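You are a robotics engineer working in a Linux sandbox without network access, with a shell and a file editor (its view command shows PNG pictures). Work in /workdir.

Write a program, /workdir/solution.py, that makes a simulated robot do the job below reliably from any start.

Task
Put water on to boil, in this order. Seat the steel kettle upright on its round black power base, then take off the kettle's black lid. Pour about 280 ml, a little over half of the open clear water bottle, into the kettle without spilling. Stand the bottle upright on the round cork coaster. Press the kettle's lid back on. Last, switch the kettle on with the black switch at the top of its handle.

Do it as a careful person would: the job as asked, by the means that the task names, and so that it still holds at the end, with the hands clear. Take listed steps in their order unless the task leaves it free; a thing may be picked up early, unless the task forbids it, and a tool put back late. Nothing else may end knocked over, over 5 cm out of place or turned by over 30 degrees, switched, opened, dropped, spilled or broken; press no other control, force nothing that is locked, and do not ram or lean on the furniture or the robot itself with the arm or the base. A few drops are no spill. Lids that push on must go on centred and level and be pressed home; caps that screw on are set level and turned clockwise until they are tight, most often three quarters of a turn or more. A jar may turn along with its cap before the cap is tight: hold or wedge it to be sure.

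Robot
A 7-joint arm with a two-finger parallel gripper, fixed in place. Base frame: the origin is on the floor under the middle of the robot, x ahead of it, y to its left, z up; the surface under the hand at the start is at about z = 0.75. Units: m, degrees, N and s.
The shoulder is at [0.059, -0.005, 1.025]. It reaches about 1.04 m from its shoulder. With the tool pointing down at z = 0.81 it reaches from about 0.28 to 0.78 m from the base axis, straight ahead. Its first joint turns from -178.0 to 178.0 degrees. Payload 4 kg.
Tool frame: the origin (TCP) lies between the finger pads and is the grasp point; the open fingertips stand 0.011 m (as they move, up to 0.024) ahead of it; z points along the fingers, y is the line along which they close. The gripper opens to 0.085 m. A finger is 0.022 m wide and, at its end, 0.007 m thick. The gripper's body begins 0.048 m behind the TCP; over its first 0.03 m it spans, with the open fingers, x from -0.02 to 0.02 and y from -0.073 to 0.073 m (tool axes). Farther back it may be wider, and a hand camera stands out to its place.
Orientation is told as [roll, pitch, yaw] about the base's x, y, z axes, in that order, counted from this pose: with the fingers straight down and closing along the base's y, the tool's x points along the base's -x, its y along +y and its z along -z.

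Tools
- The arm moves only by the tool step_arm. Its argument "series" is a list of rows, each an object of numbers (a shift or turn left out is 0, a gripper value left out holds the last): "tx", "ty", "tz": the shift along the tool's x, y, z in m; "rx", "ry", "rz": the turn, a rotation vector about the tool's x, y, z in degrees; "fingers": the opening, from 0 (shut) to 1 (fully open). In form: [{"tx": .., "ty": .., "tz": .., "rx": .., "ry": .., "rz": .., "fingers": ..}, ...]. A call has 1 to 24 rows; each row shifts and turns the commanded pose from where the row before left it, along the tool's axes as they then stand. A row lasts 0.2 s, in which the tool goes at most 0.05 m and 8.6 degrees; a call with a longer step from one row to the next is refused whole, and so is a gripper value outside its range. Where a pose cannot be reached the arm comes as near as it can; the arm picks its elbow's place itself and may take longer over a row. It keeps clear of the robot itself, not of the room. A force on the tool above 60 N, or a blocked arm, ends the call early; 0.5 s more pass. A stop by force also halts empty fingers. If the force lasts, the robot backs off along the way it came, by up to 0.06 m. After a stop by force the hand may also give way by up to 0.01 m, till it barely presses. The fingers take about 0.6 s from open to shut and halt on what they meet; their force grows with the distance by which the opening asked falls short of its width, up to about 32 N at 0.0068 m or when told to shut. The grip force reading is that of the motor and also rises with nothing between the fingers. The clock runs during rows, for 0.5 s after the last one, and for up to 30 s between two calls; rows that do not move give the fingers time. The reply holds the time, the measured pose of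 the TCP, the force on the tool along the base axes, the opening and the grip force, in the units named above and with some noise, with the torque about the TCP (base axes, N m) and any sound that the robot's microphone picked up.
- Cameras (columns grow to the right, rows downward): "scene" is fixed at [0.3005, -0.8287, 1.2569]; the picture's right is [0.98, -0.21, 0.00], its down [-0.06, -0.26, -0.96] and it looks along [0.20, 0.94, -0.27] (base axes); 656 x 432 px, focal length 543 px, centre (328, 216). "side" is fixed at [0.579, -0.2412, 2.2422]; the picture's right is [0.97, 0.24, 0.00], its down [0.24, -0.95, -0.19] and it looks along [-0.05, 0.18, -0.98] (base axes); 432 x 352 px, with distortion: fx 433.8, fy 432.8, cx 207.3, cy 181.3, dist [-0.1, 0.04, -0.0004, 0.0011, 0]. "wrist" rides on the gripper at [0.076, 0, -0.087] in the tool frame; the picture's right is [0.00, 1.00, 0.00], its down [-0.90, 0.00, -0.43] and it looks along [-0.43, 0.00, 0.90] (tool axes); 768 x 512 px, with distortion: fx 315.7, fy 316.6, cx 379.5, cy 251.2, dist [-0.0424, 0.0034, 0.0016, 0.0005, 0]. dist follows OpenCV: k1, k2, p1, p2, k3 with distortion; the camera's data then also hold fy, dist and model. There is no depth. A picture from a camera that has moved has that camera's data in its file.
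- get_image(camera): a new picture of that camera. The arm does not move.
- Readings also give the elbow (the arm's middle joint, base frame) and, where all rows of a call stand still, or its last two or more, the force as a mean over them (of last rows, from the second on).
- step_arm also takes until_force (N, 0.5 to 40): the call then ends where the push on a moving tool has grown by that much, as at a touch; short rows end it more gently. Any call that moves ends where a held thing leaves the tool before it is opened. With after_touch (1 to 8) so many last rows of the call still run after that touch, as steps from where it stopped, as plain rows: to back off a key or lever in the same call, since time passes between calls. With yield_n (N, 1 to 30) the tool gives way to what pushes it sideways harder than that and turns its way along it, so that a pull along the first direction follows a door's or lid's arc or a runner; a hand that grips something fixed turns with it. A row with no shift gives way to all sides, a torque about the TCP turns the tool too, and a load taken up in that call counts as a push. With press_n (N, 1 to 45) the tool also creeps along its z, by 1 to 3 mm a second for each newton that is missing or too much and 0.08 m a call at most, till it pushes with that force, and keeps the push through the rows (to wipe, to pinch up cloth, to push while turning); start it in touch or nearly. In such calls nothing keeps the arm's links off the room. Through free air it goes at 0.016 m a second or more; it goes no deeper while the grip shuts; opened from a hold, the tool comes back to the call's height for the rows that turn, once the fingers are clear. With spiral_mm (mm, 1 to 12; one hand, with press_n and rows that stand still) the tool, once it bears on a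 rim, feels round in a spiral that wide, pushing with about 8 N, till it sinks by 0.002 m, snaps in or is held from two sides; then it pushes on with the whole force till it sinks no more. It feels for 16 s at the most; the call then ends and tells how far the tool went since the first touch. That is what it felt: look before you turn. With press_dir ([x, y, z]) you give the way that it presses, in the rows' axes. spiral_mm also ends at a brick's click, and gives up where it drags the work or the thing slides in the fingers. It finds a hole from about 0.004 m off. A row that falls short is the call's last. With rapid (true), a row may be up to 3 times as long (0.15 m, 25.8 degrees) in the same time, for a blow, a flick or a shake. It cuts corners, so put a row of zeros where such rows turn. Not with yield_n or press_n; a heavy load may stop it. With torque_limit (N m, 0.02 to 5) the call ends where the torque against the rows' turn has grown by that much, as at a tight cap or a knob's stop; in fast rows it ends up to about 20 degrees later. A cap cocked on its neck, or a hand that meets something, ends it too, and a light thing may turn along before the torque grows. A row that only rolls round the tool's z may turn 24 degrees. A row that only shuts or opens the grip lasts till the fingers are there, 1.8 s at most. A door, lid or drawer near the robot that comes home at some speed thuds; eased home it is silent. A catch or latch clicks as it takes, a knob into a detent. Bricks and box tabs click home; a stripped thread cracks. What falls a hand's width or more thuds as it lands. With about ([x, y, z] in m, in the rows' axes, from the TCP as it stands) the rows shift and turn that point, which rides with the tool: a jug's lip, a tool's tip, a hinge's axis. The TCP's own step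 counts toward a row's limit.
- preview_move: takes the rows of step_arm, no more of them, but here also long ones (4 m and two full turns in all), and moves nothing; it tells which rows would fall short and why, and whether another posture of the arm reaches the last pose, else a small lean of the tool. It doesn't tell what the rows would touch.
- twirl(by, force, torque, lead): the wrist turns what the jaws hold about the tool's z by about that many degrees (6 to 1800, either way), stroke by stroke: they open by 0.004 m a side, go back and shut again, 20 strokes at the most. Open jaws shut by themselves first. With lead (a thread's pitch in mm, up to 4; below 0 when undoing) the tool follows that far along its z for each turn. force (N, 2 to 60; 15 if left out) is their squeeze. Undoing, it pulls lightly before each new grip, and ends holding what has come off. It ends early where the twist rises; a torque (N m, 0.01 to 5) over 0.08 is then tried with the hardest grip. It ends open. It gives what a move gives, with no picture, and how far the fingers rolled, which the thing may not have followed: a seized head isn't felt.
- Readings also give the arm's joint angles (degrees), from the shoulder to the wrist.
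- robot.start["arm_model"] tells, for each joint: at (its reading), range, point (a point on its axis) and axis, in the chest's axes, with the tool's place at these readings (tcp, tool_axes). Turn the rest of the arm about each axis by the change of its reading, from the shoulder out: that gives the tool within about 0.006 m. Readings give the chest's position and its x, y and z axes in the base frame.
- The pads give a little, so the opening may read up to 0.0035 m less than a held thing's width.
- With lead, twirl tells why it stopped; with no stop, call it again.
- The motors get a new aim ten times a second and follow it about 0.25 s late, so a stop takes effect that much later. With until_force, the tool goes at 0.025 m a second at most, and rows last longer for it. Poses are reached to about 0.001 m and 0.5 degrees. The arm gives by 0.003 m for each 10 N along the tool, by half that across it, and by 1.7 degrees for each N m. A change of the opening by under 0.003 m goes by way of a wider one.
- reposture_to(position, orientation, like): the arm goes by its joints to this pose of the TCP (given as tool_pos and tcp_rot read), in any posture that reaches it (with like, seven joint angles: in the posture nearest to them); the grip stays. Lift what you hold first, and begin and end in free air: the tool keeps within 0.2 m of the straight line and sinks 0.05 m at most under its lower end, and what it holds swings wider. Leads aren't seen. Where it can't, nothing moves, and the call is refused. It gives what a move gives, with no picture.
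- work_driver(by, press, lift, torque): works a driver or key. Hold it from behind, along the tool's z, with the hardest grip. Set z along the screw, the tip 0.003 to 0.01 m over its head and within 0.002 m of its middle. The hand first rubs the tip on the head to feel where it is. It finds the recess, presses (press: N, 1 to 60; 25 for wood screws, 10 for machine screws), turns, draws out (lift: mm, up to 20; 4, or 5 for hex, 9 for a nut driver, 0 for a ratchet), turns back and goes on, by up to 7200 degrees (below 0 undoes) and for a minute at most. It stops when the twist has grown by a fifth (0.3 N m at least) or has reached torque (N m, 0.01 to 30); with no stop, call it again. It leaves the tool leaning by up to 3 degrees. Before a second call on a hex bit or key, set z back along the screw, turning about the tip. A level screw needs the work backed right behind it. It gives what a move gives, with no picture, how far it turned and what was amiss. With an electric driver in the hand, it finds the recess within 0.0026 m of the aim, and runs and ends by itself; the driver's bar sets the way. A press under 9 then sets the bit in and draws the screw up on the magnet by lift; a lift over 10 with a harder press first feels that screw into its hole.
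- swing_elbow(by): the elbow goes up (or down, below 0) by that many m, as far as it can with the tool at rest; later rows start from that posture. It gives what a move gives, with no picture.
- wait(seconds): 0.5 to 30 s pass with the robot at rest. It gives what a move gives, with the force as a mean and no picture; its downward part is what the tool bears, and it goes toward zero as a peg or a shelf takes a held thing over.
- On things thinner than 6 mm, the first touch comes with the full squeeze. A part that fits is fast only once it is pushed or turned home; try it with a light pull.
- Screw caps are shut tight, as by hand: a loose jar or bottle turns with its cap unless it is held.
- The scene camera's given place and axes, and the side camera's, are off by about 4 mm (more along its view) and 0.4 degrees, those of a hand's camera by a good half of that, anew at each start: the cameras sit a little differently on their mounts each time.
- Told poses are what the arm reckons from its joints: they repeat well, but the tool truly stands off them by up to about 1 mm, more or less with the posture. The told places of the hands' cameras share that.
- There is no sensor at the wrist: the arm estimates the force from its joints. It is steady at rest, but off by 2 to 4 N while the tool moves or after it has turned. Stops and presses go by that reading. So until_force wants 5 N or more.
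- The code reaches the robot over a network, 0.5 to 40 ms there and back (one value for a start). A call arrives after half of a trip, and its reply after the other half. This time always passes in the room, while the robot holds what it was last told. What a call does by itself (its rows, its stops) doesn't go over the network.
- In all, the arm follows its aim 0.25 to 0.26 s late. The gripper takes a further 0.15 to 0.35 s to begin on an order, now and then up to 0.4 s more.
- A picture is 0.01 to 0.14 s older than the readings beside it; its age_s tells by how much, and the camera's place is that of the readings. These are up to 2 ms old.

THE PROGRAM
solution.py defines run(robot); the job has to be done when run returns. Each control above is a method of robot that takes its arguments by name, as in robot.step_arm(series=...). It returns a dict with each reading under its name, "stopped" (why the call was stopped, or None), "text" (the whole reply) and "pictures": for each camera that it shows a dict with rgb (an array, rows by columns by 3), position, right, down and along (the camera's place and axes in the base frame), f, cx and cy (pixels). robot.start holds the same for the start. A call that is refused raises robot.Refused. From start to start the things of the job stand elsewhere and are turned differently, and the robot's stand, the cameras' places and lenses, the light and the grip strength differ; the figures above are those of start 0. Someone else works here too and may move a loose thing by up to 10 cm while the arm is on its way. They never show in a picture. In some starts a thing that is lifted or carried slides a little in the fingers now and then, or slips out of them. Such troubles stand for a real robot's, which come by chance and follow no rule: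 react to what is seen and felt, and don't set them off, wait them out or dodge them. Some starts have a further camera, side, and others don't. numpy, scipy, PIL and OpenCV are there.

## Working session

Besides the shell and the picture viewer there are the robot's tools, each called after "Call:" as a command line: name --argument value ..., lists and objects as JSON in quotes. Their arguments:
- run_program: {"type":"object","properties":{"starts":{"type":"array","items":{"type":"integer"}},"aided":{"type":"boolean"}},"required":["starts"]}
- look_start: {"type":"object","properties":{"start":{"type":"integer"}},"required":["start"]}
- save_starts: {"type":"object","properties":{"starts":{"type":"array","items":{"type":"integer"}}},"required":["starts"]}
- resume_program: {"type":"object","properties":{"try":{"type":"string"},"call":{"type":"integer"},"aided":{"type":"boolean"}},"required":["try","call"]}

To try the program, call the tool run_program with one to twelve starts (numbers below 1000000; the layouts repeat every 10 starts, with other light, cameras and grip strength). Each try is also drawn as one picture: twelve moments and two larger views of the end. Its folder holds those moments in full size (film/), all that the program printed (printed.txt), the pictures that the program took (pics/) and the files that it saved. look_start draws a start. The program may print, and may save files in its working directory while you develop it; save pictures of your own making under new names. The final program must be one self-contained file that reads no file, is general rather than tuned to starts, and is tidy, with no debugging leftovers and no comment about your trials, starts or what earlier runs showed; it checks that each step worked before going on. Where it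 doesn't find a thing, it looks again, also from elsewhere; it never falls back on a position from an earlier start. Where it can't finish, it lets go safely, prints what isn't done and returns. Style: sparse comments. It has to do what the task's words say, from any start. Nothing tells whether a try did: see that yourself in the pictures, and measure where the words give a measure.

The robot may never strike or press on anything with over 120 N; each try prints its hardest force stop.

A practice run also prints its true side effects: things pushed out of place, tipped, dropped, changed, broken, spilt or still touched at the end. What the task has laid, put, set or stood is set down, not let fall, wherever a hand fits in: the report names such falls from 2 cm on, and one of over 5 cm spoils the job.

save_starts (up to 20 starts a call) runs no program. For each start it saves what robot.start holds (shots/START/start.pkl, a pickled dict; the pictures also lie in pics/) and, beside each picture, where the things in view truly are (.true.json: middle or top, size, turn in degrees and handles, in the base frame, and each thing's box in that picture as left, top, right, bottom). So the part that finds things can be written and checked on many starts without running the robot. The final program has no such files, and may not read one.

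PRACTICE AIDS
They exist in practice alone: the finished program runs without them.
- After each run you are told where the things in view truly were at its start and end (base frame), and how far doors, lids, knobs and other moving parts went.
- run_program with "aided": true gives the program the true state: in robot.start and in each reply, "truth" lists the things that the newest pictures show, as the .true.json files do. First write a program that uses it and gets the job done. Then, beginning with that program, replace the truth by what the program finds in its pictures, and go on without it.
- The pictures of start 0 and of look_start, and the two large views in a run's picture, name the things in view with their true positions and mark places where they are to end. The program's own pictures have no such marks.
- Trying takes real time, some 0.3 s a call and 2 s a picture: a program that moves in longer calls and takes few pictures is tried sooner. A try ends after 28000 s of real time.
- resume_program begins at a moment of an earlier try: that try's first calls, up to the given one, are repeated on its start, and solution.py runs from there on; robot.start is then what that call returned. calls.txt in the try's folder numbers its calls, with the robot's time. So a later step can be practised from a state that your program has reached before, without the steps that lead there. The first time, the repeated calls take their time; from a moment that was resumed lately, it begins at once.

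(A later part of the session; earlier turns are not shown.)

View /workdir/v/a.png

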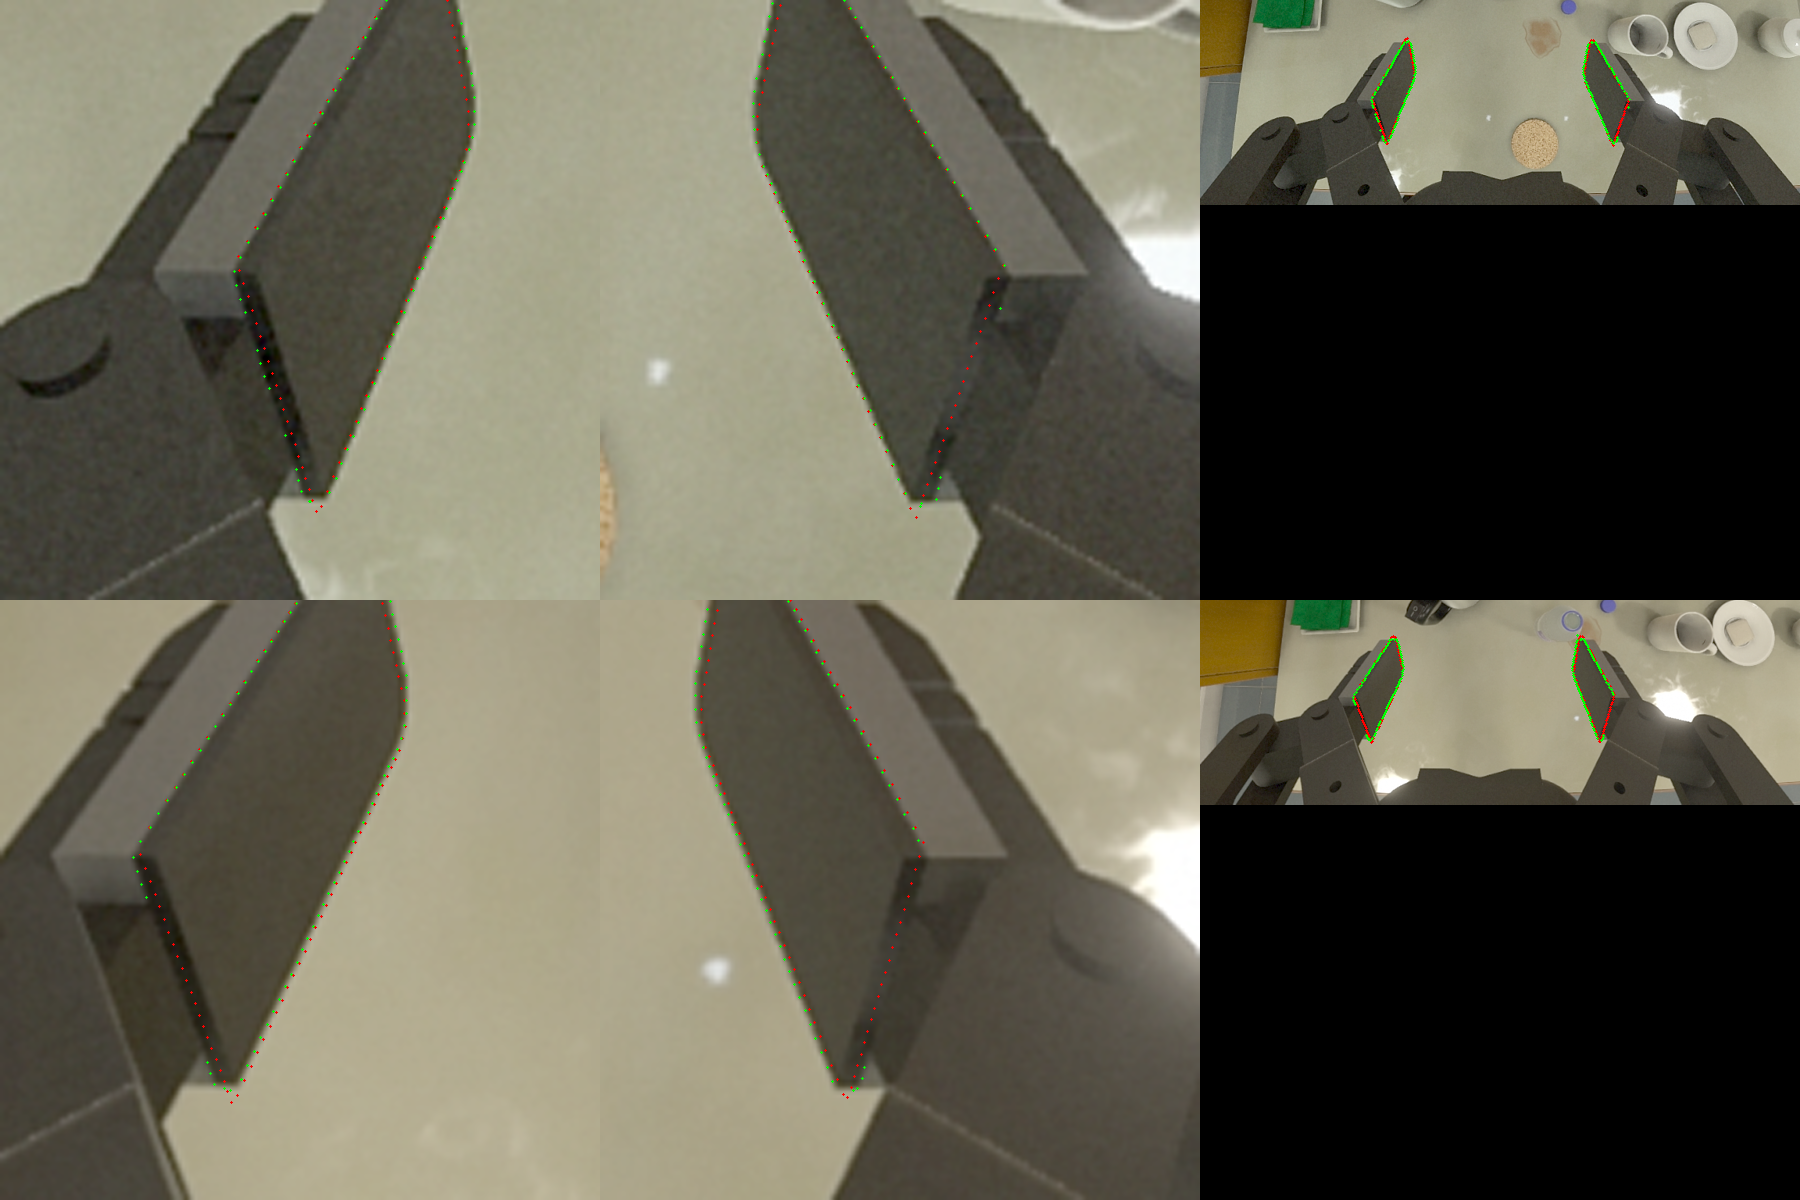

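```bash
cd /workdir && ls && wc -l src/* && cat build.sh ed.py && cat src/a_geom.py src/b_shapes.py
```

```text
M4.npy
build.sh
dbg.py
ed.py
fake.py
lg.sh
lib0.py
main.py
mont.py
pics
rp.py
runs
shots
solution.py
src
start0
t1.py
t10.py
t2.py
t3.py
t4.py
t5.py
t6.py
t7.py
t8.py
t9.py
v
viz.py
  108 src/a_geom.py
  112 src/b_shapes.py
  247 src/c_vision.py
  163 src/d_arm.py
  108 src/e_plan.py
   89 src/f_scene.py
  393 src/g_job.py
 1220 total
#!/bin/bash
cd /workdir; python3 - "$@" <<'P'
import glob,sys
s='\n\n'.join(open(f).read() for f in sorted(glob.glob('src/[a-y]_*.py')))
open('main.py','w').write(s)
open('solution.py','w').write(s+''.join('\n\n'+open(f).read() for f in sys.argv[1:]))
P
import glob
def sub(f,a,b,n=1):
    f=glob.glob(f'src/{f}_*.py')[0] if len(f)==1 else f
    s=open(f).read();assert s.count(a)>=1 and (n==0 or s.count(a)==n),(f,a,s.count(a));open(f,'w').write(s.replace(a,b))
def cut(f,a,b,new):
    f=glob.glob(f'src/{f}_*.py')[0] if len(f)==1 else f
    s=open(f).read();i=s.index(a);j=s.index(b,i+1) if b else len(s);open(f,'w').write(s[:i]+new+s[j:])
"""Put water on to boil: seat the kettle, open it, pour, close it and switch it on."""
from collections import namedtuple
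from contextlib import suppress
from copy import copy
from itertools import product
from types import SimpleNamespace

import cv2
import numpy as np
from scipy import ndimage
from scipy.spatial.transform import Rotation

TABLE = 0.75


class Setback(Exception):
    """A step did not work out."""


class OutOfReach(Setback):
    """No safe way was found for the arm."""


# ---- Geometry: poses are 4 x 4 matrices, lengths are in m and angles in degrees ----

def shift(x=0.0, y=0.0, z=0.0):
    pose = np.eye(4)
    pose[:3, 3] = x, y, z
    return pose


def turn(x=0.0, y=0.0, z=0.0):
    pose = np.eye(4)
    pose[:3, :3] = cv2.Rodrigues(np.radians([x, y, z]))[0]
    return pose


def frame(origin, axes):
    pose = shift(*origin)
    pose[:3, :3] = Rotation.from_matrix(np.transpose(axes)).as_matrix()
    return pose


def inverse(pose):
    return np.linalg.inv(pose)


def apply(pose, points):
    return np.asarray(points, float) @ pose[:3, :3].T + pose[:3, 3]


def wrap(angle):
    return (angle + 180) % 360 - 180


def yaw_of(pose):
    return np.degrees(np.arctan2(-pose[0, 1], pose[1, 1]))


def tilt_of(pose):
    return np.degrees(np.arccos(np.clip(pose[2, 2], -1, 1)))


def bearing(pose):
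    return np.degrees(np.arctan2(pose[1, 3], pose[0, 3]))


def apart(a, b):
    return np.linalg.norm(a[:2, 3] - b[:2, 3])


def turn_between(a, b):
    return Rotation.from_matrix(np.swapaxes(a[..., :3, :3], -1, -2) @ b[..., :3, :3]).as_rotvec(degrees=True)


def strides(a, b, length, angle):
    """How many moves of at most this length and angle lead from one pose to the other."""
    return np.maximum(np.linalg.norm((b - a)[..., :3, 3], axis=-1) / length,
                      np.linalg.norm(turn_between(a, b), axis=-1) / angle)


def between(a, b, share):
    pose = a + share * (b - a)
    pose[..., :3, :3] = a[..., :3, :3] @ Rotation.from_rotvec(share * turn_between(a, b), degrees=True).as_matrix()
    return pose


def at_height(pose, z):
    return shift(z=z - pose[2, 3]) @ pose


def upright(pose, yaw=None):
    return shift(*pose[:3, 3]) @ turn(z=yaw_of(pose) if yaw is None else yaw)


def hand(heading, lean):
    """The tool leaning from straight down toward a heading, with its camera on top."""
    return turn(z=heading) @ turn(y=-lean) @ turn(x=180)


def circles(*sections, count=48):
    """Points on level circles round the z axis, each given as (radius, z)."""
    a = np.linspace(0, 2 * np.pi, count, endpoint=False)
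    return np.vstack([np.c_[r * np.cos(a), r * np.sin(a), np.full(count, z)] for r, z in sections])


def box(xs, ys, zs):
    return np.array(list(product(xs, ys, zs)), float)
# ---- The things: z is a thing's axis, from its foot; x points to the kettle's handle ----

# A shape is a list of convex parts. The outline of a part with edge=True is looked for in
# pictures; any other part only hides those listed before it.
Part = namedtuple("Part", "points edge")

BASE_TOP = 0.013
COASTER_TOP = 0.006
KETTLE_RIM = 0.165
LID_SEAT = shift(z=0.136)
SWITCH_PIVOT = shift(0.0795, 0, 0.179)
SWITCH_THROW = 14
BOTTLE_LIP = (0.0125, 0.209)
NECK_RING = 0.196

# Cross-sections of the handle: outer x and z, inner x and z, half width.
HANDLE = [(0.0585, 0.160, 0.063, 0.146, 0.0185), (0.072, 0.1735, 0.0745, 0.155, 0.020),
          (0.091, 0.177, 0.086, 0.158, 0.0195), (0.1075, 0.168, 0.0915, 0.1555, 0.018),
          (0.1125, 0.1455, 0.0955, 0.139, 0.0135), (0.109, 0.104, 0.094, 0.105, 0.013),
          (0.104, 0.0605, 0.090, 0.0655, 0.012), (0.091, 0.0335, 0.0805, 0.0455, 0.0115),
          (0.0595, 0.019, 0.059, 0.0355, 0.0125)]


def moved(shape, pose):
    return [Part(apply(pose, part.points), part.edge) for part in shape]


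def handle_parts():
    a = np.linspace(0, 2 * np.pi, 16, endpoint=False)
    c, s = (np.sign(v) * np.abs(v) ** 0.7 for v in (np.cos(a), np.sin(a)))
    rings = [np.c_[(xo + xi + (xo - xi) * c) / 2, w * s, (zo + zi + (zo - zi) * c) / 2]
             for xo, zo, xi, zi, w in HANDLE]
    return [Part(np.vstack(pair), True) for pair in zip(rings, rings[1:])]


def tip_reach(width):
    """How far the fingertips stand ahead of the TCP at this opening."""
    return np.sqrt(0.057 ** 2 - (width / 2 - 0.006) ** 2) - 0.0328


def pad_faces(width):
    z = tip_reach(width) - 0.001
    ends = [(0.0123, z - 0.0375), (0.0123, z - 0.003), (0.0113, z - 0.0009), (0.009, z)]
    corners = [(side * x, width / 2 + 0.0008, depth) for x, depth in ends for side in (-1, 1)]
    face = [Part(np.array(corners), True)]
    return face + moved(face, turn(z=180))


def gripper_parts(width):
    y, z = width / 2, tip_reach(width)
    link = box((-0.016, 0.016), (y + 0.001, y + 0.038), (z - 0.039, z - 0.06))
    finger = [Part(box((-0.012, 0.012), (y, y + 0.013), (z, z - 0.045)), False),
              Part(np.vstack([link, box((-0.022, 0.022), (0.008, 0.07), (-0.07, -0.09))]), False)]
    palm = Part(box((-0.014, 0.02), (-0.035, 0.035), (-0.047, -0.09)), False)
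    return finger + moved(finger, turn(z=180)) + [palm]


def stripes(*lines):
    """Spots that tell a thing's turn, from lines (start, end, weight); bright ones weigh above 0."""
    points = np.vstack([np.linspace(start, end, 8) for start, end, _ in lines])
    weights = np.repeat([weight for *_, weight in lines], 8)
    return np.vstack([points, points * [1, -1, 1]]), np.tile(weights, 2)


SWITCH_SHAPE = [Part(box((0.001, 0.0285), (-0.0106, 0.0106), (0.0, 0.003)), True)]
LID_SHAPE = [Part(circles((0.046, 0.002), (0.052, 0.028)), False),
             Part(circles((0.0587, 0.0298), (0.0596, 0.0335), (0.0528, 0.0384)), True),
             Part(np.vstack([box((-0.008,), (-0.013, 0.013), (0.043, 0.050)),
                             box((0.032,), (-0.0145, 0.0145), (0.044, 0.052)),
                             box((0.058,), (-0.016, 0.016), (0.038, 0.047))]), True),
             Part(box((-0.07, -0.046), (-0.03, 0.03), (0.022, 0.038)), False)]
BODY_SHAPE = [Part(circles((0.053, 0.001), (0.0546, 0.008), (0.0546, 0.014)), True), *handle_parts(),
              Part(circles((0.0555, 0.02), (0.0555, KETTLE_RIM - 0.002)), False),
              *moved(SWITCH_SHAPE, SWITCH_PIVOT)]
MOUTH_SHAPE = [Part(circles((0.054, KETTLE_RIM)), True),
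               Part(box((-0.07, -0.04), (-0.04, 0.04), (0.16, KETTLE_RIM)), False)]
BOTTLE_SHAPE = [Part(circles((0.0295, 0.0), (0.0295, 0.154), BOTTLE_LIP), False),
                Part(circles((0.0155, NECK_RING - 0.002), (0.0155, NECK_RING + 0.002)), True)]

HANDLE_STRIPES = stripes(((0.07, 0.004, 0.172), (0.103, 0.004, 0.172), -1),
                         ((0.07, 0.014, 0.167), (0.1, 0.014, 0.167), -1),
                         ((0.103, 0.004, 0.14), (0.097, 0.004, 0.06), -1),
                         ((0.075, 0.028, 0.172), (0.103, 0.028, 0.172), 1))
LID_STRIPES = stripes(((-0.025, 0.009, 0.047), (0.04, 0.011, 0.051), 1),
                      ((-0.03, 0.018, 0.042), (0.035, 0.02, 0.042), -1),
                      ((-0.056, 0.0, 0.033), (-0.055, 0.013, 0.033), 0.5))
HANDLE_COLUMNS = [(0.072, 0.022, 0.18), (0.094, 0.02, 0.185)]


class Thing:
    """A thing is first sought by a level ring of its tint: (height, inner radius, outer radius).

    Columns (x, radius, top) stand for it in planning; play is how far it may slide in the fingers.
    """

    def __init__(self, name, shape, tint, ring, columns=(), marks=None, play=None):
        self.name, self.shape, self.tint, self.ring = name, shape, tint, ring
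        self.columns, self.marks, self.play = columns, marks, play
        self.slack = (0.01, 0.01, 0, 0, 0, 3 if marks else 0)


BASE = Thing("base", [Part(circles((0.0526, 0.0), (0.0526, BASE_TOP)), True)], "black", (BASE_TOP, 0, 0.053))
COASTER = Thing("coaster", [Part(circles((0.0503, 0.0), (0.0503, COASTER_TOP)), True)], "cork",
                (COASTER_TOP, 0, 0.05))
BOTTLE = Thing("bottle", BOTTLE_SHAPE, "blue", (NECK_RING, 0.012, 0.0165), [(0, 0.03, 0.18), (0, 0.016, 0.21)],
               play=(0.003, 0.0005, 0.008, 0.5, 4, 0))
LID = Thing("lid", LID_SHAPE, "black", (0.033, 0, 0.059), [(0, 0.06, 0.053)], LID_STRIPES,
            play=(0.005, 0.001, 0.004, 2, 5, 1))
KETTLE = Thing("kettle", BODY_SHAPE + moved(LID_SHAPE, LID_SEAT), "black", (0.169, 0, 0.059),
               [(0, 0.06, 0.19), *HANDLE_COLUMNS], HANDLE_STRIPES, play=(0.001, 0.004, 0.006, 4, 3, 4))
OPEN_KETTLE = Thing("open kettle", BODY_SHAPE + MOUTH_SHAPE, "black", (KETTLE_RIM, 0, 0.054),
                    [(0, 0.058, KETTLE_RIM), *HANDLE_COLUMNS], HANDLE_STRIPES)
```

```bash
cd /workdir && cat src/c_vision.py src/d_arm.py
```

```text
# ---- Seeing ----

class View:
    """A picture, its camera, and how much each pixel has of the tints that things are known by."""

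    def __init__(self, picture):
        self.told = frame(picture["position"], [picture[axis] for axis in ("right", "down", "along")])
        self.pose = self.told
        self.focal = np.array([picture["f"], picture.get("fy", picture["f"])])
        self.centre = np.array([picture["cx"], picture["cy"]])
        self.dist = picture.get("dist", np.zeros(5))
        rgb = cv2.GaussianBlur(np.asarray(picture["rgb"], np.float32), (0, 0), 0.8)
        self.rgb = rgb / self.table_colour(rgb)
        red, green, blue = self.rgb.transpose(2, 0, 1)
        self.grey = self.rgb.mean(2)
        self.tints = {"black": 1 - np.minimum(self.rgb.max(2), 1.1),
                      "cork": 2 * (red - green) / (self.grey + 0.1),
                      "blue": (blue - np.maximum(red, green)) / (self.grey + 0.3)}
        self.clear = np.ones(self.grey.shape, np.float32)

    @staticmethod
    def table_colour(rgb):
        pixels = rgb[::4, ::4].reshape(-1, 3)
        pale = pixels[pixels.min(1) >= 0.5 * pixels.max(1)]
        bright = pale.sum(1) >= 0.6 * np.percentile(pale.sum(1), 90)
        return np.median(pale[bright], axis=0)

    def flatten(self, points):
        local = (points - self.pose[:3, 3]) @ self.pose[:3, :3]
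        return local[..., :2] / np.maximum(local[..., 2:], 0.004)

    def pixels(self, flat):
        k1, k2, p1, p2, k3 = self.dist
        x, y = flat[..., 0], flat[..., 1]
        r = np.minimum(x * x + y * y, 3.0)
        skew = np.stack([2 * p1 * x * y + p2 * (r + 2 * x * x), 2 * p2 * x * y + p1 * (r + 2 * y * y)], -1)
        gain = 1 + r * (k1 + r * (k2 + r * k3))
        return (flat * gain[..., None] + np.clip(skew, -0.1, 0.1)) * self.focal + self.centre

    def project(self, points):
        return self.pixels(self.flatten(points))

    @staticmethod
    def sample(image, uv):
        return cv2.remap(image, uv.astype(np.float32), None, cv2.INTER_LINEAR)

    def at(self, pose):
        view = copy(self)
        view.pose = pose
        return view

    def without(self, shape):
        """The same view, with what this shape covers marked as not seen."""
        view = copy(self)
        view.clear = self.clear.copy()
        for part in shape:
            if self.faces(part):
                hull = cv2.convexHull(np.clip(self.project(part.points), -30000, 30000).astype(np.int32))
                cv2.fillConvexPoly(view.clear, hull, 0)
                cv2.polylines(view.clear, [hull], True, 0, 5)
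        return view

    def faces(self, part):
        return (part.points.mean(0) - self.pose[:3, 3]) @ self.pose[:3, 2] > 0.005

    def outline(self, shape):
        """Points in space on a shape's outline, and the outward normals there in the picture."""
        polygons, points, normals, owners = [], [], [], []
        for index, part in enumerate(shape):
            flat = self.flatten(part.points)
            order = cv2.convexHull(flat.astype(np.float32), returnPoints=False).ravel()
            corners, ends = flat[order], part.points[order]
            sides = np.roll(corners, -1, 0) - corners
            lengths = np.linalg.norm(sides, axis=1) + 1e-9
            outward = np.c_[sides[:, 1], -sides[:, 0]] / lengths[:, None]
            polygons.append((outward, (outward * corners).sum(1)))
            if part.edge:
                run = np.cumsum(lengths)
                at = np.linspace(0, run[-1], int(np.clip(run[-1] * self.focal[0] / 3, 4, 400)), endpoint=False)
                side = np.searchsorted(run, at, side="right")
                share = 1 - (run[side] - at) / lengths[side]
                points.append(ends[side] + (np.roll(ends, -1, 0) - ends)[side] * share[:, None])
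                normals.append(outward[side])
                owners.append(np.full(len(at), index))
        points, normals, owners = np.vstack(points), np.vstack(normals), np.concatenate(owners)
        beside = self.flatten(points) + normals * 2 / self.focal
        keep = np.ones(len(points), bool)
        for index, (outward, offset) in enumerate(polygons):
            covers = owners != index if shape[index].edge else owners < index
            keep &= ~(covers & (beside @ outward.T < offset).all(1))
        return points[keep], normals[keep]

    def edges(self, shape, tint, reach):
        """Pairs outline points with the nearest fall of the tint; also counts the points in sight."""
        points, normals = self.outline(shape)
        ahead = (points - self.pose[:3, 3]) @ self.pose[:3, 2] > 0.01
        points, normals = points[ahead], normals[ahead]
        if not len(points):
            return points, normals, normals, 0
        uv = self.project(points)
        span = np.clip(reach * self.focal[0] / np.linalg.norm(points - self.pose[:3, 3], axis=1), 2.5, 60)
        steps = np.arange(-np.ceil(span.max()) - 2, np.ceil(span.max()) + 3)
        line = uv[:, None] + steps[:, None] * normals[:, None]
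        clear = ndimage.minimum_filter1d(self.sample(self.clear, line), 5, axis=1) > 0.99
        fall = -np.gradient(self.sample(self.tints[tint], line), axis=1) * clear
        peaks = fall * (fall >= ndimage.maximum_filter1d(fall, 3, axis=1)) * (np.abs(steps) <= span[:, None])
        best = (peaks * np.exp(-(steps / span[:, None]) ** 2))[:, 1:-1].argmax(1) + 1
        rows = np.arange(len(best))
        before, top, after = (fall[rows, best + k] for k in (-1, 0, 1))
        offset = steps[best] + 0.5 * (after - before) / np.maximum(2 * top - before - after, 1e-6)
        in_sight = clear[:, len(steps) // 2]
        good = in_sight & (peaks[rows, best] > 0.04)
        return points[good], normals[good], (uv + normals * offset[:, None])[good], in_sight.sum()


Fit = namedtuple("Fit", "pose share count")


def fit(sights, pose, slack, reach=0.01, about=(0, 0, 0)):
    """Pull outlines onto edges; sights lists (view, shape, tint), all shapes sharing the pose.

    slack is how far the pose may be off: x, y, z and the turns about them, through the point about.
    Returns the pose, the share of the outline in sight that lies on an edge, and that many points.
    """
    slack = np.array(slack, float)
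    free = np.flatnonzero(slack)
    pivot = shift(*about)
    views = [view for view, *_ in sights]

    def posed(values):
        full = np.zeros(6)
        full[free] = values * slack[free]
        return pose @ pivot @ shift(*full[:3]) @ turn(*full[3:]) @ inverse(pivot)

    values = np.zeros(len(free))
    for scale in (1, 1, 0.7, 0.5, 0.3, 0.2, 0.1, 0.1):
        now = posed(values)
        found = [view.edges(moved(shape, now), tint, reach * scale) for view, shape, tint in sights]

        def misses(trial):
            change = posed(trial) @ inverse(now)
            return np.concatenate([((view.project(apply(change, points)) - uv) * normals).sum(1)
                                   for view, (points, normals, uv, _) in zip(views, found)])

        miss = misses(values)
        if len(miss) < 8:
            return Fit(now, 0.0, 0)
        slopes = np.stack([(misses(values + step) - miss) / 0.01 for step in 0.01 * np.eye(len(free))], 1)
        step = np.zeros(len(free))
        for _ in range(6):
            left = miss + slopes @ step
            weights = 0.2 / (1 + (left / max(0.7, 1.5 * np.median(np.abs(left)))) ** 2)
            weighted = slopes.T * weights
            step = -np.linalg.solve(weighted @ slopes + np.eye(len(free)), weighted @ miss + values)
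        values = values + step
    near = np.concatenate([1.0 + 0.0006 * view.focal[0] / np.linalg.norm(points - view.pose[:3, 3], axis=1)
                           for view, (points, *_) in zip(views, found)])
    count = int((np.abs(misses(values)) < near).sum())
    return Fit(posed(values), count / sum(entry[3] for entry in found), count)


# The values of a tint at which a pixel begins to count for it, and counts fully.
TINT_RANGE = {"black": (0.35, 0.6), "cork": (0.2, 0.5), "blue": (0.12, 0.35)}
WORKSPACE = ((0.1, 1.05), (-0.7, 0.7))


def plane_grid(bounds, cell, z):
    x, y = np.meshgrid(*(np.arange(low, high, cell) for low, high in bounds), indexing="ij")
    return np.stack([x, y, np.full_like(x, z)], -1)


def disc_scores(views, thing, grid, cell):
    """For each place: how much more of the tint the thing's disc has there than its surroundings."""
    _, inner, outer = thing.ring
    size = int((outer + 0.014) / cell)
    radius = cell * np.hypot(*np.mgrid[-size:size + 1, -size:size + 1])
    disc = (radius >= inner) & (radius <= outer)
    around = ((radius > outer + 0.003) & (radius < outer + 0.014)) | (radius < inner - 0.003)
    tinted, seen = np.zeros((2, *grid.shape[:2]))
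    for view in views:
        uv = view.project(grid)
        clear = view.sample(view.clear, uv)
        tinted += clear * np.interp(view.sample(view.tints[thing.tint], uv), TINT_RANGE[thing.tint], (0, 1))
        seen += clear

    def share(area, doubt):
        kernel = area / area.sum()
        return (cv2.filter2D(tinted, -1, kernel) + 0.05 * doubt) / (cv2.filter2D(seen, -1, kernel) + 0.05)

    return share(disc, 0) - share(around, 1)


def best_turn(views, pose, marks):
    points, weights = marks
    yaws = np.arange(-180, 180, 1.5)
    places = np.array([apply(pose @ turn(z=yaw), points) for yaw in yaws])
    score = np.zeros(len(yaws))
    for view in views:
        uv = view.project(places)
        clear = view.sample(view.clear, uv)
        light = np.log(np.clip(view.sample(view.grey, uv), 0.03, 0.8) + 0.1)
        score += (clear * (light - (clear * light).sum() / (clear.sum() + 1e-6))) @ weights
    return pose @ turn(z=yaws[ndimage.gaussian_filter1d(score, 2, mode="wrap").argmax()])


def refine(views, thing, pose, slack=None, reach=0.008, about=(0, 0, 0)):
    return fit([(view, thing.shape, thing.tint) for view in views], pose, slack or thing.slack, reach, about)


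def surest(*fits):
    sure = [found for found in fits if found and found.share > 0.55 and found.count > 15]
    return max(sure, key=lambda found: found.share * found.count, default=None)


def seek(views, thing, floor=TABLE, near=None):
    """The best fit of a thing standing at height floor, or None if nothing looks like it."""
    cell = 0.002
    bounds = WORKSPACE if near is None else [(middle - 0.2, middle + 0.2) for middle in near[:2, 3]]
    grid = plane_grid(bounds, cell, floor + thing.ring[0])
    scores = disc_scores(views, thing, grid, cell)
    best, best_mark = None, 0.0
    for _ in range(3):
        index = np.unravel_index(scores.argmax(), scores.shape)
        score = scores[index]
        if score < max(0.25, best_mark):
            break
        scores[np.linalg.norm(grid - grid[index], axis=2) < 0.04] = -1
        pose = shift(*grid[index][:2], floor)
        found = refine(views, thing, best_turn(views, pose, thing.marks) if thing.marks else pose)
        if surest(found) and score * found.share > best_mark:
            best, best_mark = found, score * found.share
    return best


def clutter_map(views, radius):
    """Places on the table, and how far from bare it looks round each in the view that shows it best."""
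    cell = 0.004
    grid = plane_grid(WORKSPACE, cell, TABLE)
    disc = cv2.getStructuringElement(cv2.MORPH_ELLIPSE, (2 * int(radius / cell) + 1,) * 2)
    maps = []
    for view in views:
        uv = view.project(grid)
        colour = np.log(cv2.GaussianBlur(view.sample(view.rgb, uv), (0, 0), 1) + 0.05)
        light = colour.mean(2)
        uneven = 10 * np.hypot(*np.gradient(light)) + 2 * np.ptp(colour, axis=2) + np.abs(light) ** 2
        maps.append(cv2.dilate(np.where(view.sample(view.clear, uv) > 0.99, uneven, 9), disc))
    return grid[::7, ::7].reshape(-1, 3), np.min(maps, 0)[::7, ::7].ravel()
# ---- The arm ----

FULL_OPENING = 0.085
ROW_TIME = 0.2


def hand_balls(width):
    """Balls (x, y, z, radius) that stand for the hand, in the tool's axes."""
    y = width / 2
    side = np.array([(0, y + 0.004, 0.008, 0.011), (0, y + 0.008, -0.015, 0.014), (0, y + 0.02, -0.037, 0.02),
                     (0, 0.05, -0.065, 0.024), (0.06, 0.028, -0.15, 0.026)])
    middle = [(0, 0, -0.08, 0.035), (0.083, 0, -0.1, 0.024), (-0.04, 0, -0.1, 0.022)]
    return np.vstack([side, side * [1, -1, 1, 1], middle, [(0, 0, z, 0.045) for z in (-0.13, -0.19, -0.25)]])


def carry_balls(poses, balls):
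    centres = np.swapaxes(poses[:, :3, :3] @ balls[:, :3].T + poses[:, :3, 3:], 1, 2)
    return np.concatenate([centres, np.broadcast_to(balls[:, 3:], (len(poses), len(balls), 1))], 2)


def link_balls(start, end, count):
    centres = np.linspace(start, end, count, axis=1)
    return np.concatenate([centres, np.full((len(start), count, 1), 0.055)], 2)


class Kinematics:
    """The arm's joints, for many postures at once."""

    def __init__(self, start):
        model, chest = start["arm_model"], frame(start["chest position"], start["chest axes"])
        self.rest = np.array(model["at"])
        self.low, self.high = np.transpose(model["range"])
        self.points = apply(chest, model["point"])
        self.axes = model["axis"] @ chest[:3, :3].T / np.linalg.norm(model["axis"], axis=1)[:, None]
        self.tool = chest @ frame(model["tcp"], model["tool_axes"])
        self.twists = np.zeros((7, 4, 4))
        self.twists[:, :3, :3] = np.cross(np.eye(3), self.axes[:, None])
        self.twists[:, :3, 3] = np.cross(self.points, self.axes)

    def forward(self, postures):
        """The tool's poses, and a point on each joint's axis and its direction."""
        angles = np.radians(postures - self.rest).T[..., None, None]
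        link = np.tile(np.eye(4), (len(postures), 1, 1))
        points, axes = [], []
        for point, axis, twist, angle in zip(self.points, self.axes, self.twists, angles):
            points.append(link[:, :3, :3] @ point + link[:, :3, 3])
            axes.append(link[:, :3, :3] @ axis)
            link = link @ (np.eye(4) + np.sin(angle) * twist + (1 - np.cos(angle)) * (twist @ twist))
        return link @ self.tool, np.stack(points, 1), np.stack(axes, 1)

    @staticmethod
    def errors(poses, goals):
        spin = np.cross(poses[:, :3, :3], goals[:, :3, :3], axis=1).sum(2) / 2
        return np.c_[(goals - poses)[:, :3, 3], 0.3 * spin]

    def change(self, state, goals, moving=1):
        """The least change of the moving joints that takes the tool to nearby goals."""
        poses, points, axes = state
        columns = np.concatenate([np.cross(axes, poses[:, None, :3, 3] - points), 0.3 * axes], 2)
        columns = columns * np.reshape(moving, (-1, 1))
        gram = np.swapaxes(columns, 1, 2) @ columns + 1e-4 * np.eye(6)
        change = np.degrees(columns @ np.linalg.solve(gram, self.errors(poses, goals)[..., None]))[..., 0]
        return change / np.maximum(1, np.abs(change).max(1, keepdims=True) / 25)

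    def postures(self, goals):
        """Postures that reach the goals, with the elbow and wrist in several ways, and the goal of each."""
        swings = (-50, -25, 0, 25, 50)
        index = np.repeat(np.arange(len(goals)), len(swings))
        postures = np.array([(bearing(goal), 30, swing, 85, 0, 40, 0) for goal in goals for swing in swings])
        for _ in range(40):
            state = self.forward(postures)
            postures += self.change(state, goals[index], (1, 1, 0, 1, 1, 1, 1))
            postures[:, 3] = np.clip(postures[:, 3], 10, self.high[3])
        reached = np.linalg.norm(self.errors(state[0], goals[index]), axis=1) < 0.001
        flipped = postures * (1, 1, 1, 1, 1, -1, 1) + (0, 0, 0, 0, 180, 0, 180)
        postures = wrap(np.vstack([postures, flipped]))
        good = np.tile(reached, 2) & np.isfinite(self.strain(postures))
        return postures[good], np.tile(index, 2)[good]

    def strain(self, postures):
        margin = np.minimum(postures - self.low, self.high - postures).min(1)
        angles = np.radians(postures.T)
        locked = np.hypot(np.sin(angles[5]), np.cos(angles[4]))
        nearness = np.maximum(0, 1 - np.array([margin / 20, postures[:, 3] / 45, locked / 0.4]))
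        return np.where(margin < 2, np.inf, (2, 4, 3) @ nearness ** 2)


class Arm:
    """Moves the tool and keeps the newest readings."""

    def __init__(self, robot):
        self.robot = robot
        self.kinematics = Kinematics(robot.start)
        self.heard = ""
        self.read(robot.start)

    def read(self, reply):
        axes = Rotation.from_euler("xyz", reply["tcp_rot"], degrees=True).as_matrix().T
        self.pose = frame(reply["tool_pos"], axes) @ turn(y=180)
        self.posture = np.array(reply["joint angles"])
        self.width = reply["gripper_width"]
        self.force = np.array(reply.get("mean force", reply["wrist_force"]))
        self.heard += str(reply.get("heard", ""))
        return reply["stopped"]

    def call(self, control, **arguments):
        try:
            return self.read(control(**arguments))
        except self.robot.Refused as why:
            raise Setback(f"a move was refused: {why}") from why

    def send(self, poses, **options):
        """Go through the poses, one in each row; returns why the arm stopped, if it did."""
        rows = [dict(zip(("tx", "ty", "tz", "rx", "ry", "rz"),
                         np.r_[(inverse(a) @ b)[:3, 3], turn_between(a, b)].tolist()))
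                for a, b in zip([self.pose, *poses], poses)]
        for first in range(0, len(rows), 24):
            stopped = self.call(self.robot.step_arm, series=rows[first:first + 24], **options)
            if stopped:
                return stopped
        return None

    def check(self, stopped, goal):
        if stopped:
            raise Setback(f"the arm stopped: {stopped}")
        if strides(self.pose, goal, 0.012, 4) > 1:
            raise Setback("the arm fell short")

    def follow(self, poses):
        self.check(self.send(poses), poses[-1])

    def move(self, *goals, speed=0.2, rate=40):
        """Go straight to each goal in turn, easing in and out."""
        for goal in goals:
            count = int(strides(self.pose, goal, speed * ROW_TIME, rate * ROW_TIME)) + 3
            shares = np.cumsum([min(row + 1, count - row, 3) for row in range(count)])
            self.follow([between(self.pose, goal, share) for share in shares / shares[-1]])

    def feel(self, goal, force):
        """Creep toward a goal; tells whether something pushed back with this force."""
        count = int(strides(self.pose, goal, 0.002, 2)) + 1
        poses = [between(self.pose, goal, (row + 1) / count) for row in range(count)]
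        return bool(self.send(poses, until_force=force))

    def jump(self, goal, posture):
        angles = Rotation.from_matrix((goal @ turn(y=180))[:3, :3]).as_euler("xyz", degrees=True)
        self.check(self.call(self.robot.reposture_to, position=goal[:3, 3].tolist(),
                             orientation=angles.tolist(), like=posture.tolist()), goal)

    def fingers(self, width):
        self.call(self.robot.step_arm, series=[{"fingers": min(1.0, width / FULL_OPENING)}])

    def load(self):
        """The downward force on the tool at rest."""
        self.call(self.robot.wait, seconds=0.5)
        return -self.force[2]

    def shape(self):
        poses, points, _ = self.kinematics.forward(self.posture[None])
        balls = np.hstack([carry_balls(poses, hand_balls(self.width)), link_balls(points[:, 1], points[:, 3], 10),
                           link_balls(points[:, 3], points[:, 5], 8)])[0]
        ball = circles((0.5, -0.9), (1.1, 0), (0.5, 0.9), count=8)
        return [Part(ball * radius + centre, False) for *centre, radius in balls]
```

```bash
cd /workdir && cat src/e_plan.py src/f_scene.py
```

```text
# ---- Planning ----

# Whatever else stands on the table is taken to be lower than this.
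CLUTTER_TOP = TABLE + 0.1
COMPASS = circles((1, 0), count=16)[:, :2].T


class Search:
    """Follows many ways of going on from the arm's posture side by side, and drops the costly ones.

    A way is a set of named choices; goals are functions that give the tool's pose for a way.
    """

    def __init__(self, arm, places, **choices):
        self.kinematics, self.places = arm.kinematics, dict(places)
        self.ways = [SimpleNamespace(**choices)]
        self.postures, self.costs = arm.posture[None], np.zeros(1)
        self.width, self.held = arm.width, None
        foot = self.kinematics.points[0, :2]
        self.own_column = (*foot, 0.08, self.kinematics.points[1, 2] + 0.1)
        # The room is only known to be free round the robot and the things of the job.
        self.extent = np.max([foot @ COMPASS + (0.45 if places else 0.7),
                              *(place[:2, 3] @ COMPASS + 0.1 for place in places.values())], 0)

    def keep(self, index):
        if not len(index):
            raise OutOfReach("no safe way within reach was found")
        self.ways = [self.ways[i] for i in index]
        self.postures, self.costs = self.postures[index], self.costs[index]

    def choose(self, name, values):
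        self.ways = [SimpleNamespace(**{**vars(way), name: value}) for way, value in zip(self.ways, values)]

    def branch(self, name, options):
        """Try each way with each of these (value, cost)."""
        values, costs = zip(*options)
        cheapest = np.argsort(self.costs)[:max(1, 2400 // len(values))]
        self.keep(np.repeat(cheapest, len(values)))
        self.choose(name, values * len(cheapest))
        self.costs = self.costs + np.tile(costs, len(cheapest))

    def risk(self, postures, state, grips, touching):
        poses, points, _ = state
        forearm = link_balls(points[:, 3], points[:, 5], 5)
        balls = [forearm, carry_balls(poses, hand_balls(self.width))]
        if self.held:
            balls.append(carry_balls(poses @ grips, np.array(
                [(x, 0, z, radius) for x, radius, top in self.held.columns
                 for z in np.linspace(radius, max(top - radius, radius), 4)])))
        balls = np.hstack(balls)
        columns = np.array([self.own_column] + [
            (*apply(place, (x, 0, 0))[:2], radius, place[2, 3] + top) for thing, place in self.places.items()
            if thing is not self.held and thing not in touching for x, radius, top in thing.columns])
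        x, y, z, radius = balls.transpose(2, 0, 1)[..., None]
        beside, above = np.hypot(x - columns[:, 0], y - columns[:, 1]) - columns[:, 2], z - columns[:, 3]
        gap = (np.hypot(np.maximum(beside, 0), np.maximum(above, 0)) - radius).min((1, 2))
        gap = np.minimum(gap, (forearm[..., 2] - forearm[..., 3]).min(1) - CLUTTER_TOP)
        beyond = (balls[:, ::2, :2] @ COMPASS + balls[:, ::2, 3:] - self.extent).max((1, 2))
        return (self.kinematics.strain(postures) + (np.maximum(0, beyond) / 0.08) ** 2
                + np.where((gap < 0.003) | (beyond > 0.14), np.inf, 2 * np.maximum(0, 1 - gap / 0.035) ** 2))

    def jump(self, goal):
        """Go by the joints, with an empty hand, to any posture that reaches the goal."""
        ends, index = self.kinematics.postures(np.array([goal(way) for way in self.ways]))
        self.keep(index)
        starts, worst = self.postures, 0
        first, last = (self.kinematics.forward(postures)[0][:, :3, 3] for postures in (starts, ends))
        for share in np.linspace(0.1, 1, 10):
            postures = starts + share * (ends - starts)
            state = self.kinematics.forward(postures)
            stray = np.linalg.norm(state[0][:, :3, 3] - first - share * (last - first), axis=1)
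            sunk = np.maximum(0, np.minimum(first[:, 2], last[:, 2]) - state[0][:, 2, 3])
            worst = np.maximum(worst, self.risk(postures, state, None, ()) + (stray / 0.2) ** 2 + (sunk / 0.05) ** 2)
        self.costs = self.costs + worst + np.abs(ends - starts).max(1) / 400 + np.abs(ends[:, (2, 4)]).sum(1) / 250
        self.postures = ends
        self.choose("posture", ends)
        self.keep(np.flatnonzero(np.isfinite(self.costs)))

    def move(self, *goals, touching=()):
        """Go straight through the goals, with the postures that the arm then takes by itself."""
        kinematics = self.kinematics
        worst = np.zeros(len(self.ways))
        for goal in goals:
            grips = inverse([way.grip for way in self.ways]) if self.held else None
            state = kinematics.forward(self.postures)
            starts, ends = state[0], np.array([goal(way) for way in self.ways])
            count = int(strides(starts, ends, 0.04, 10).max()) + 1
            for share in [*np.linspace(0, 1, count + 1)[1:], 1]:
                aims = between(starts, ends, share)
                change = kinematics.change(state, aims)
                self.postures = self.postures + change
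                state = kinematics.forward(self.postures)
                lag = np.linalg.norm(kinematics.errors(state[0], aims), axis=1)
                self.costs = self.costs + np.where(lag > 0.03, np.inf, np.abs(change).max(1) / 400)
                worst = np.maximum(worst, self.risk(self.postures, state, grips, touching))
            self.choose("pose", ends)
            alive = np.flatnonzero(np.isfinite(self.costs + worst) & (lag < 0.002))
            self.keep(alive)
            worst = worst[alive]
        self.costs = self.costs + worst

    def best(self):
        self.choose("cost", self.costs)
        return self.ways[self.costs.argmin()]

    def cheapest(self, name):
        """The least cost for each value of a choice that is still open."""
        return {getattr(self.ways[i], name): self.costs[i] - self.costs.min() for i in np.argsort(-self.costs)}
class Scene:
    """Where the things are, kept up to date with the cameras."""

    def __init__(self, robot, arm):
        self.robot, self.arm = robot, arm
        self.places, self.records = {}, {}
        self.held = self.grip = None
        self.errors = {camera: np.eye(4) for camera in robot.start["pictures"]}
        self.fixed = [camera for camera in self.errors if camera != "wrist"]
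        self.newest = {camera: (arm.pose, View(picture)) for camera, picture in robot.start["pictures"].items()}

    def view(self, camera="wrist"):
        if self.newest[camera][0] is not self.arm.pose:
            self.newest[camera] = self.arm.pose, View(self.robot.get_image(camera=camera)["pictures"][camera])
        view = self.newest[camera][1]
        own = moved(gripper_parts(self.arm.width), self.arm.pose) if camera == "wrist" else self.arm.shape()
        return view.at(view.told @ self.errors[camera]).without(own)

    def view_of(self, thing, camera="wrist"):
        """A view without the other things, where they may hide this one or be taken for it."""
        view = self.view(camera)
        if self.held:
            self.places[self.held] = self.arm.pose @ inverse(self.grip)
        ranges = {other: np.linalg.norm(apply(place, (0, 0, other.ring[0])) - view.pose[:3, 3])
                  for other, place in self.places.items()}
        for other, place in self.places.items():
            if other is not thing and (other.tint == thing.tint or ranges[other] < ranges.get(thing, 0)):
                view = view.without(moved(other.shape, place))
        return view

    def put(self, thing, place):
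        self.places[thing], self.records[thing] = place, []

    def observe(self, thing):
        """Look for a thing where it was and round there; tells whether it was seen."""
        old, views = self.places.get(thing), []
        for cameras in (["wrist"], self.fixed):
            views += [self.view_of(thing, camera) for camera in cameras]
            if old is None:
                found = seek(views, thing)
            else:
                found = surest(seek(views, thing, old[2, 3], old), refine(views, thing, old))
            if found:
                break
        else:
            return False
        if old is not None and strides(old, found.pose, 0.007, 8) < 1:
            views += self.records[thing][:2]
            found = refine(views, thing, found.pose)
        self.places[thing], self.records[thing] = found.pose, views
        return True

    def stance(self, thing):
        """The pose of a thing in its latest views, without taking it to be upright."""
        slack = (0.01, 0.01, 0.01, 6, 6, 3)
        return refine(self.records[thing], thing, self.places[thing], slack, 0.015, (0, 0, thing.ring[0])).pose

    def observe_grip(self):
        """See how the held thing sits in the fingers; tells whether it was seen there."""
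        views, expected = [self.view_of(self.held)], self.arm.pose @ inverse(self.grip)
        found = surest(*(refine(views, self.held, expected, self.held.play, reach, self.grip[:3, 3])
                         for reach in (0.004, 0.012)))
        if found:
            self.grip = inverse(found.pose) @ self.arm.pose
        return bool(found)

    def calibrate(self, first):
        """Find how the cameras sit on their mounts, from the first pictures and the newest wrist picture."""
        origin = np.eye(4)

        def sight(view, shape, tint):
            return view.at(origin), moved(shape, inverse(view.told)), tint

        def things_in(view):
            return [sight(view, moved(thing.shape, place), thing.tint) for thing, place in self.places.items()]

        pair = [first["wrist"], self.newest["wrist"]]
        pads = [sight(view, moved(pad_faces(FULL_OPENING), tool), "black") for tool, view in pair]
        views = [view.without(moved(gripper_parts(FULL_OPENING), tool)) for tool, view in pair]
        sights = []
        for _ in range(4):
            self.errors["wrist"] = inverse(fit(pads + sights, origin, [0.002] * 3 + [0.25] * 3, 0.012).pose)
            views = [view.at(view.told @ self.errors["wrist"]) for view in views]
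            for thing, place in self.places.items():
                self.places[thing], self.records[thing] = refine(views, thing, place, reach=0.012).pose, views
            sights = things_in(views[0]) + things_in(views[1])
        for camera in self.fixed:
            found = fit(things_in(first[camera][1]), origin, [0.005] * 3 + [0.4] * 3, 0.025)
            self.errors[camera] = inverse(found.pose)
```

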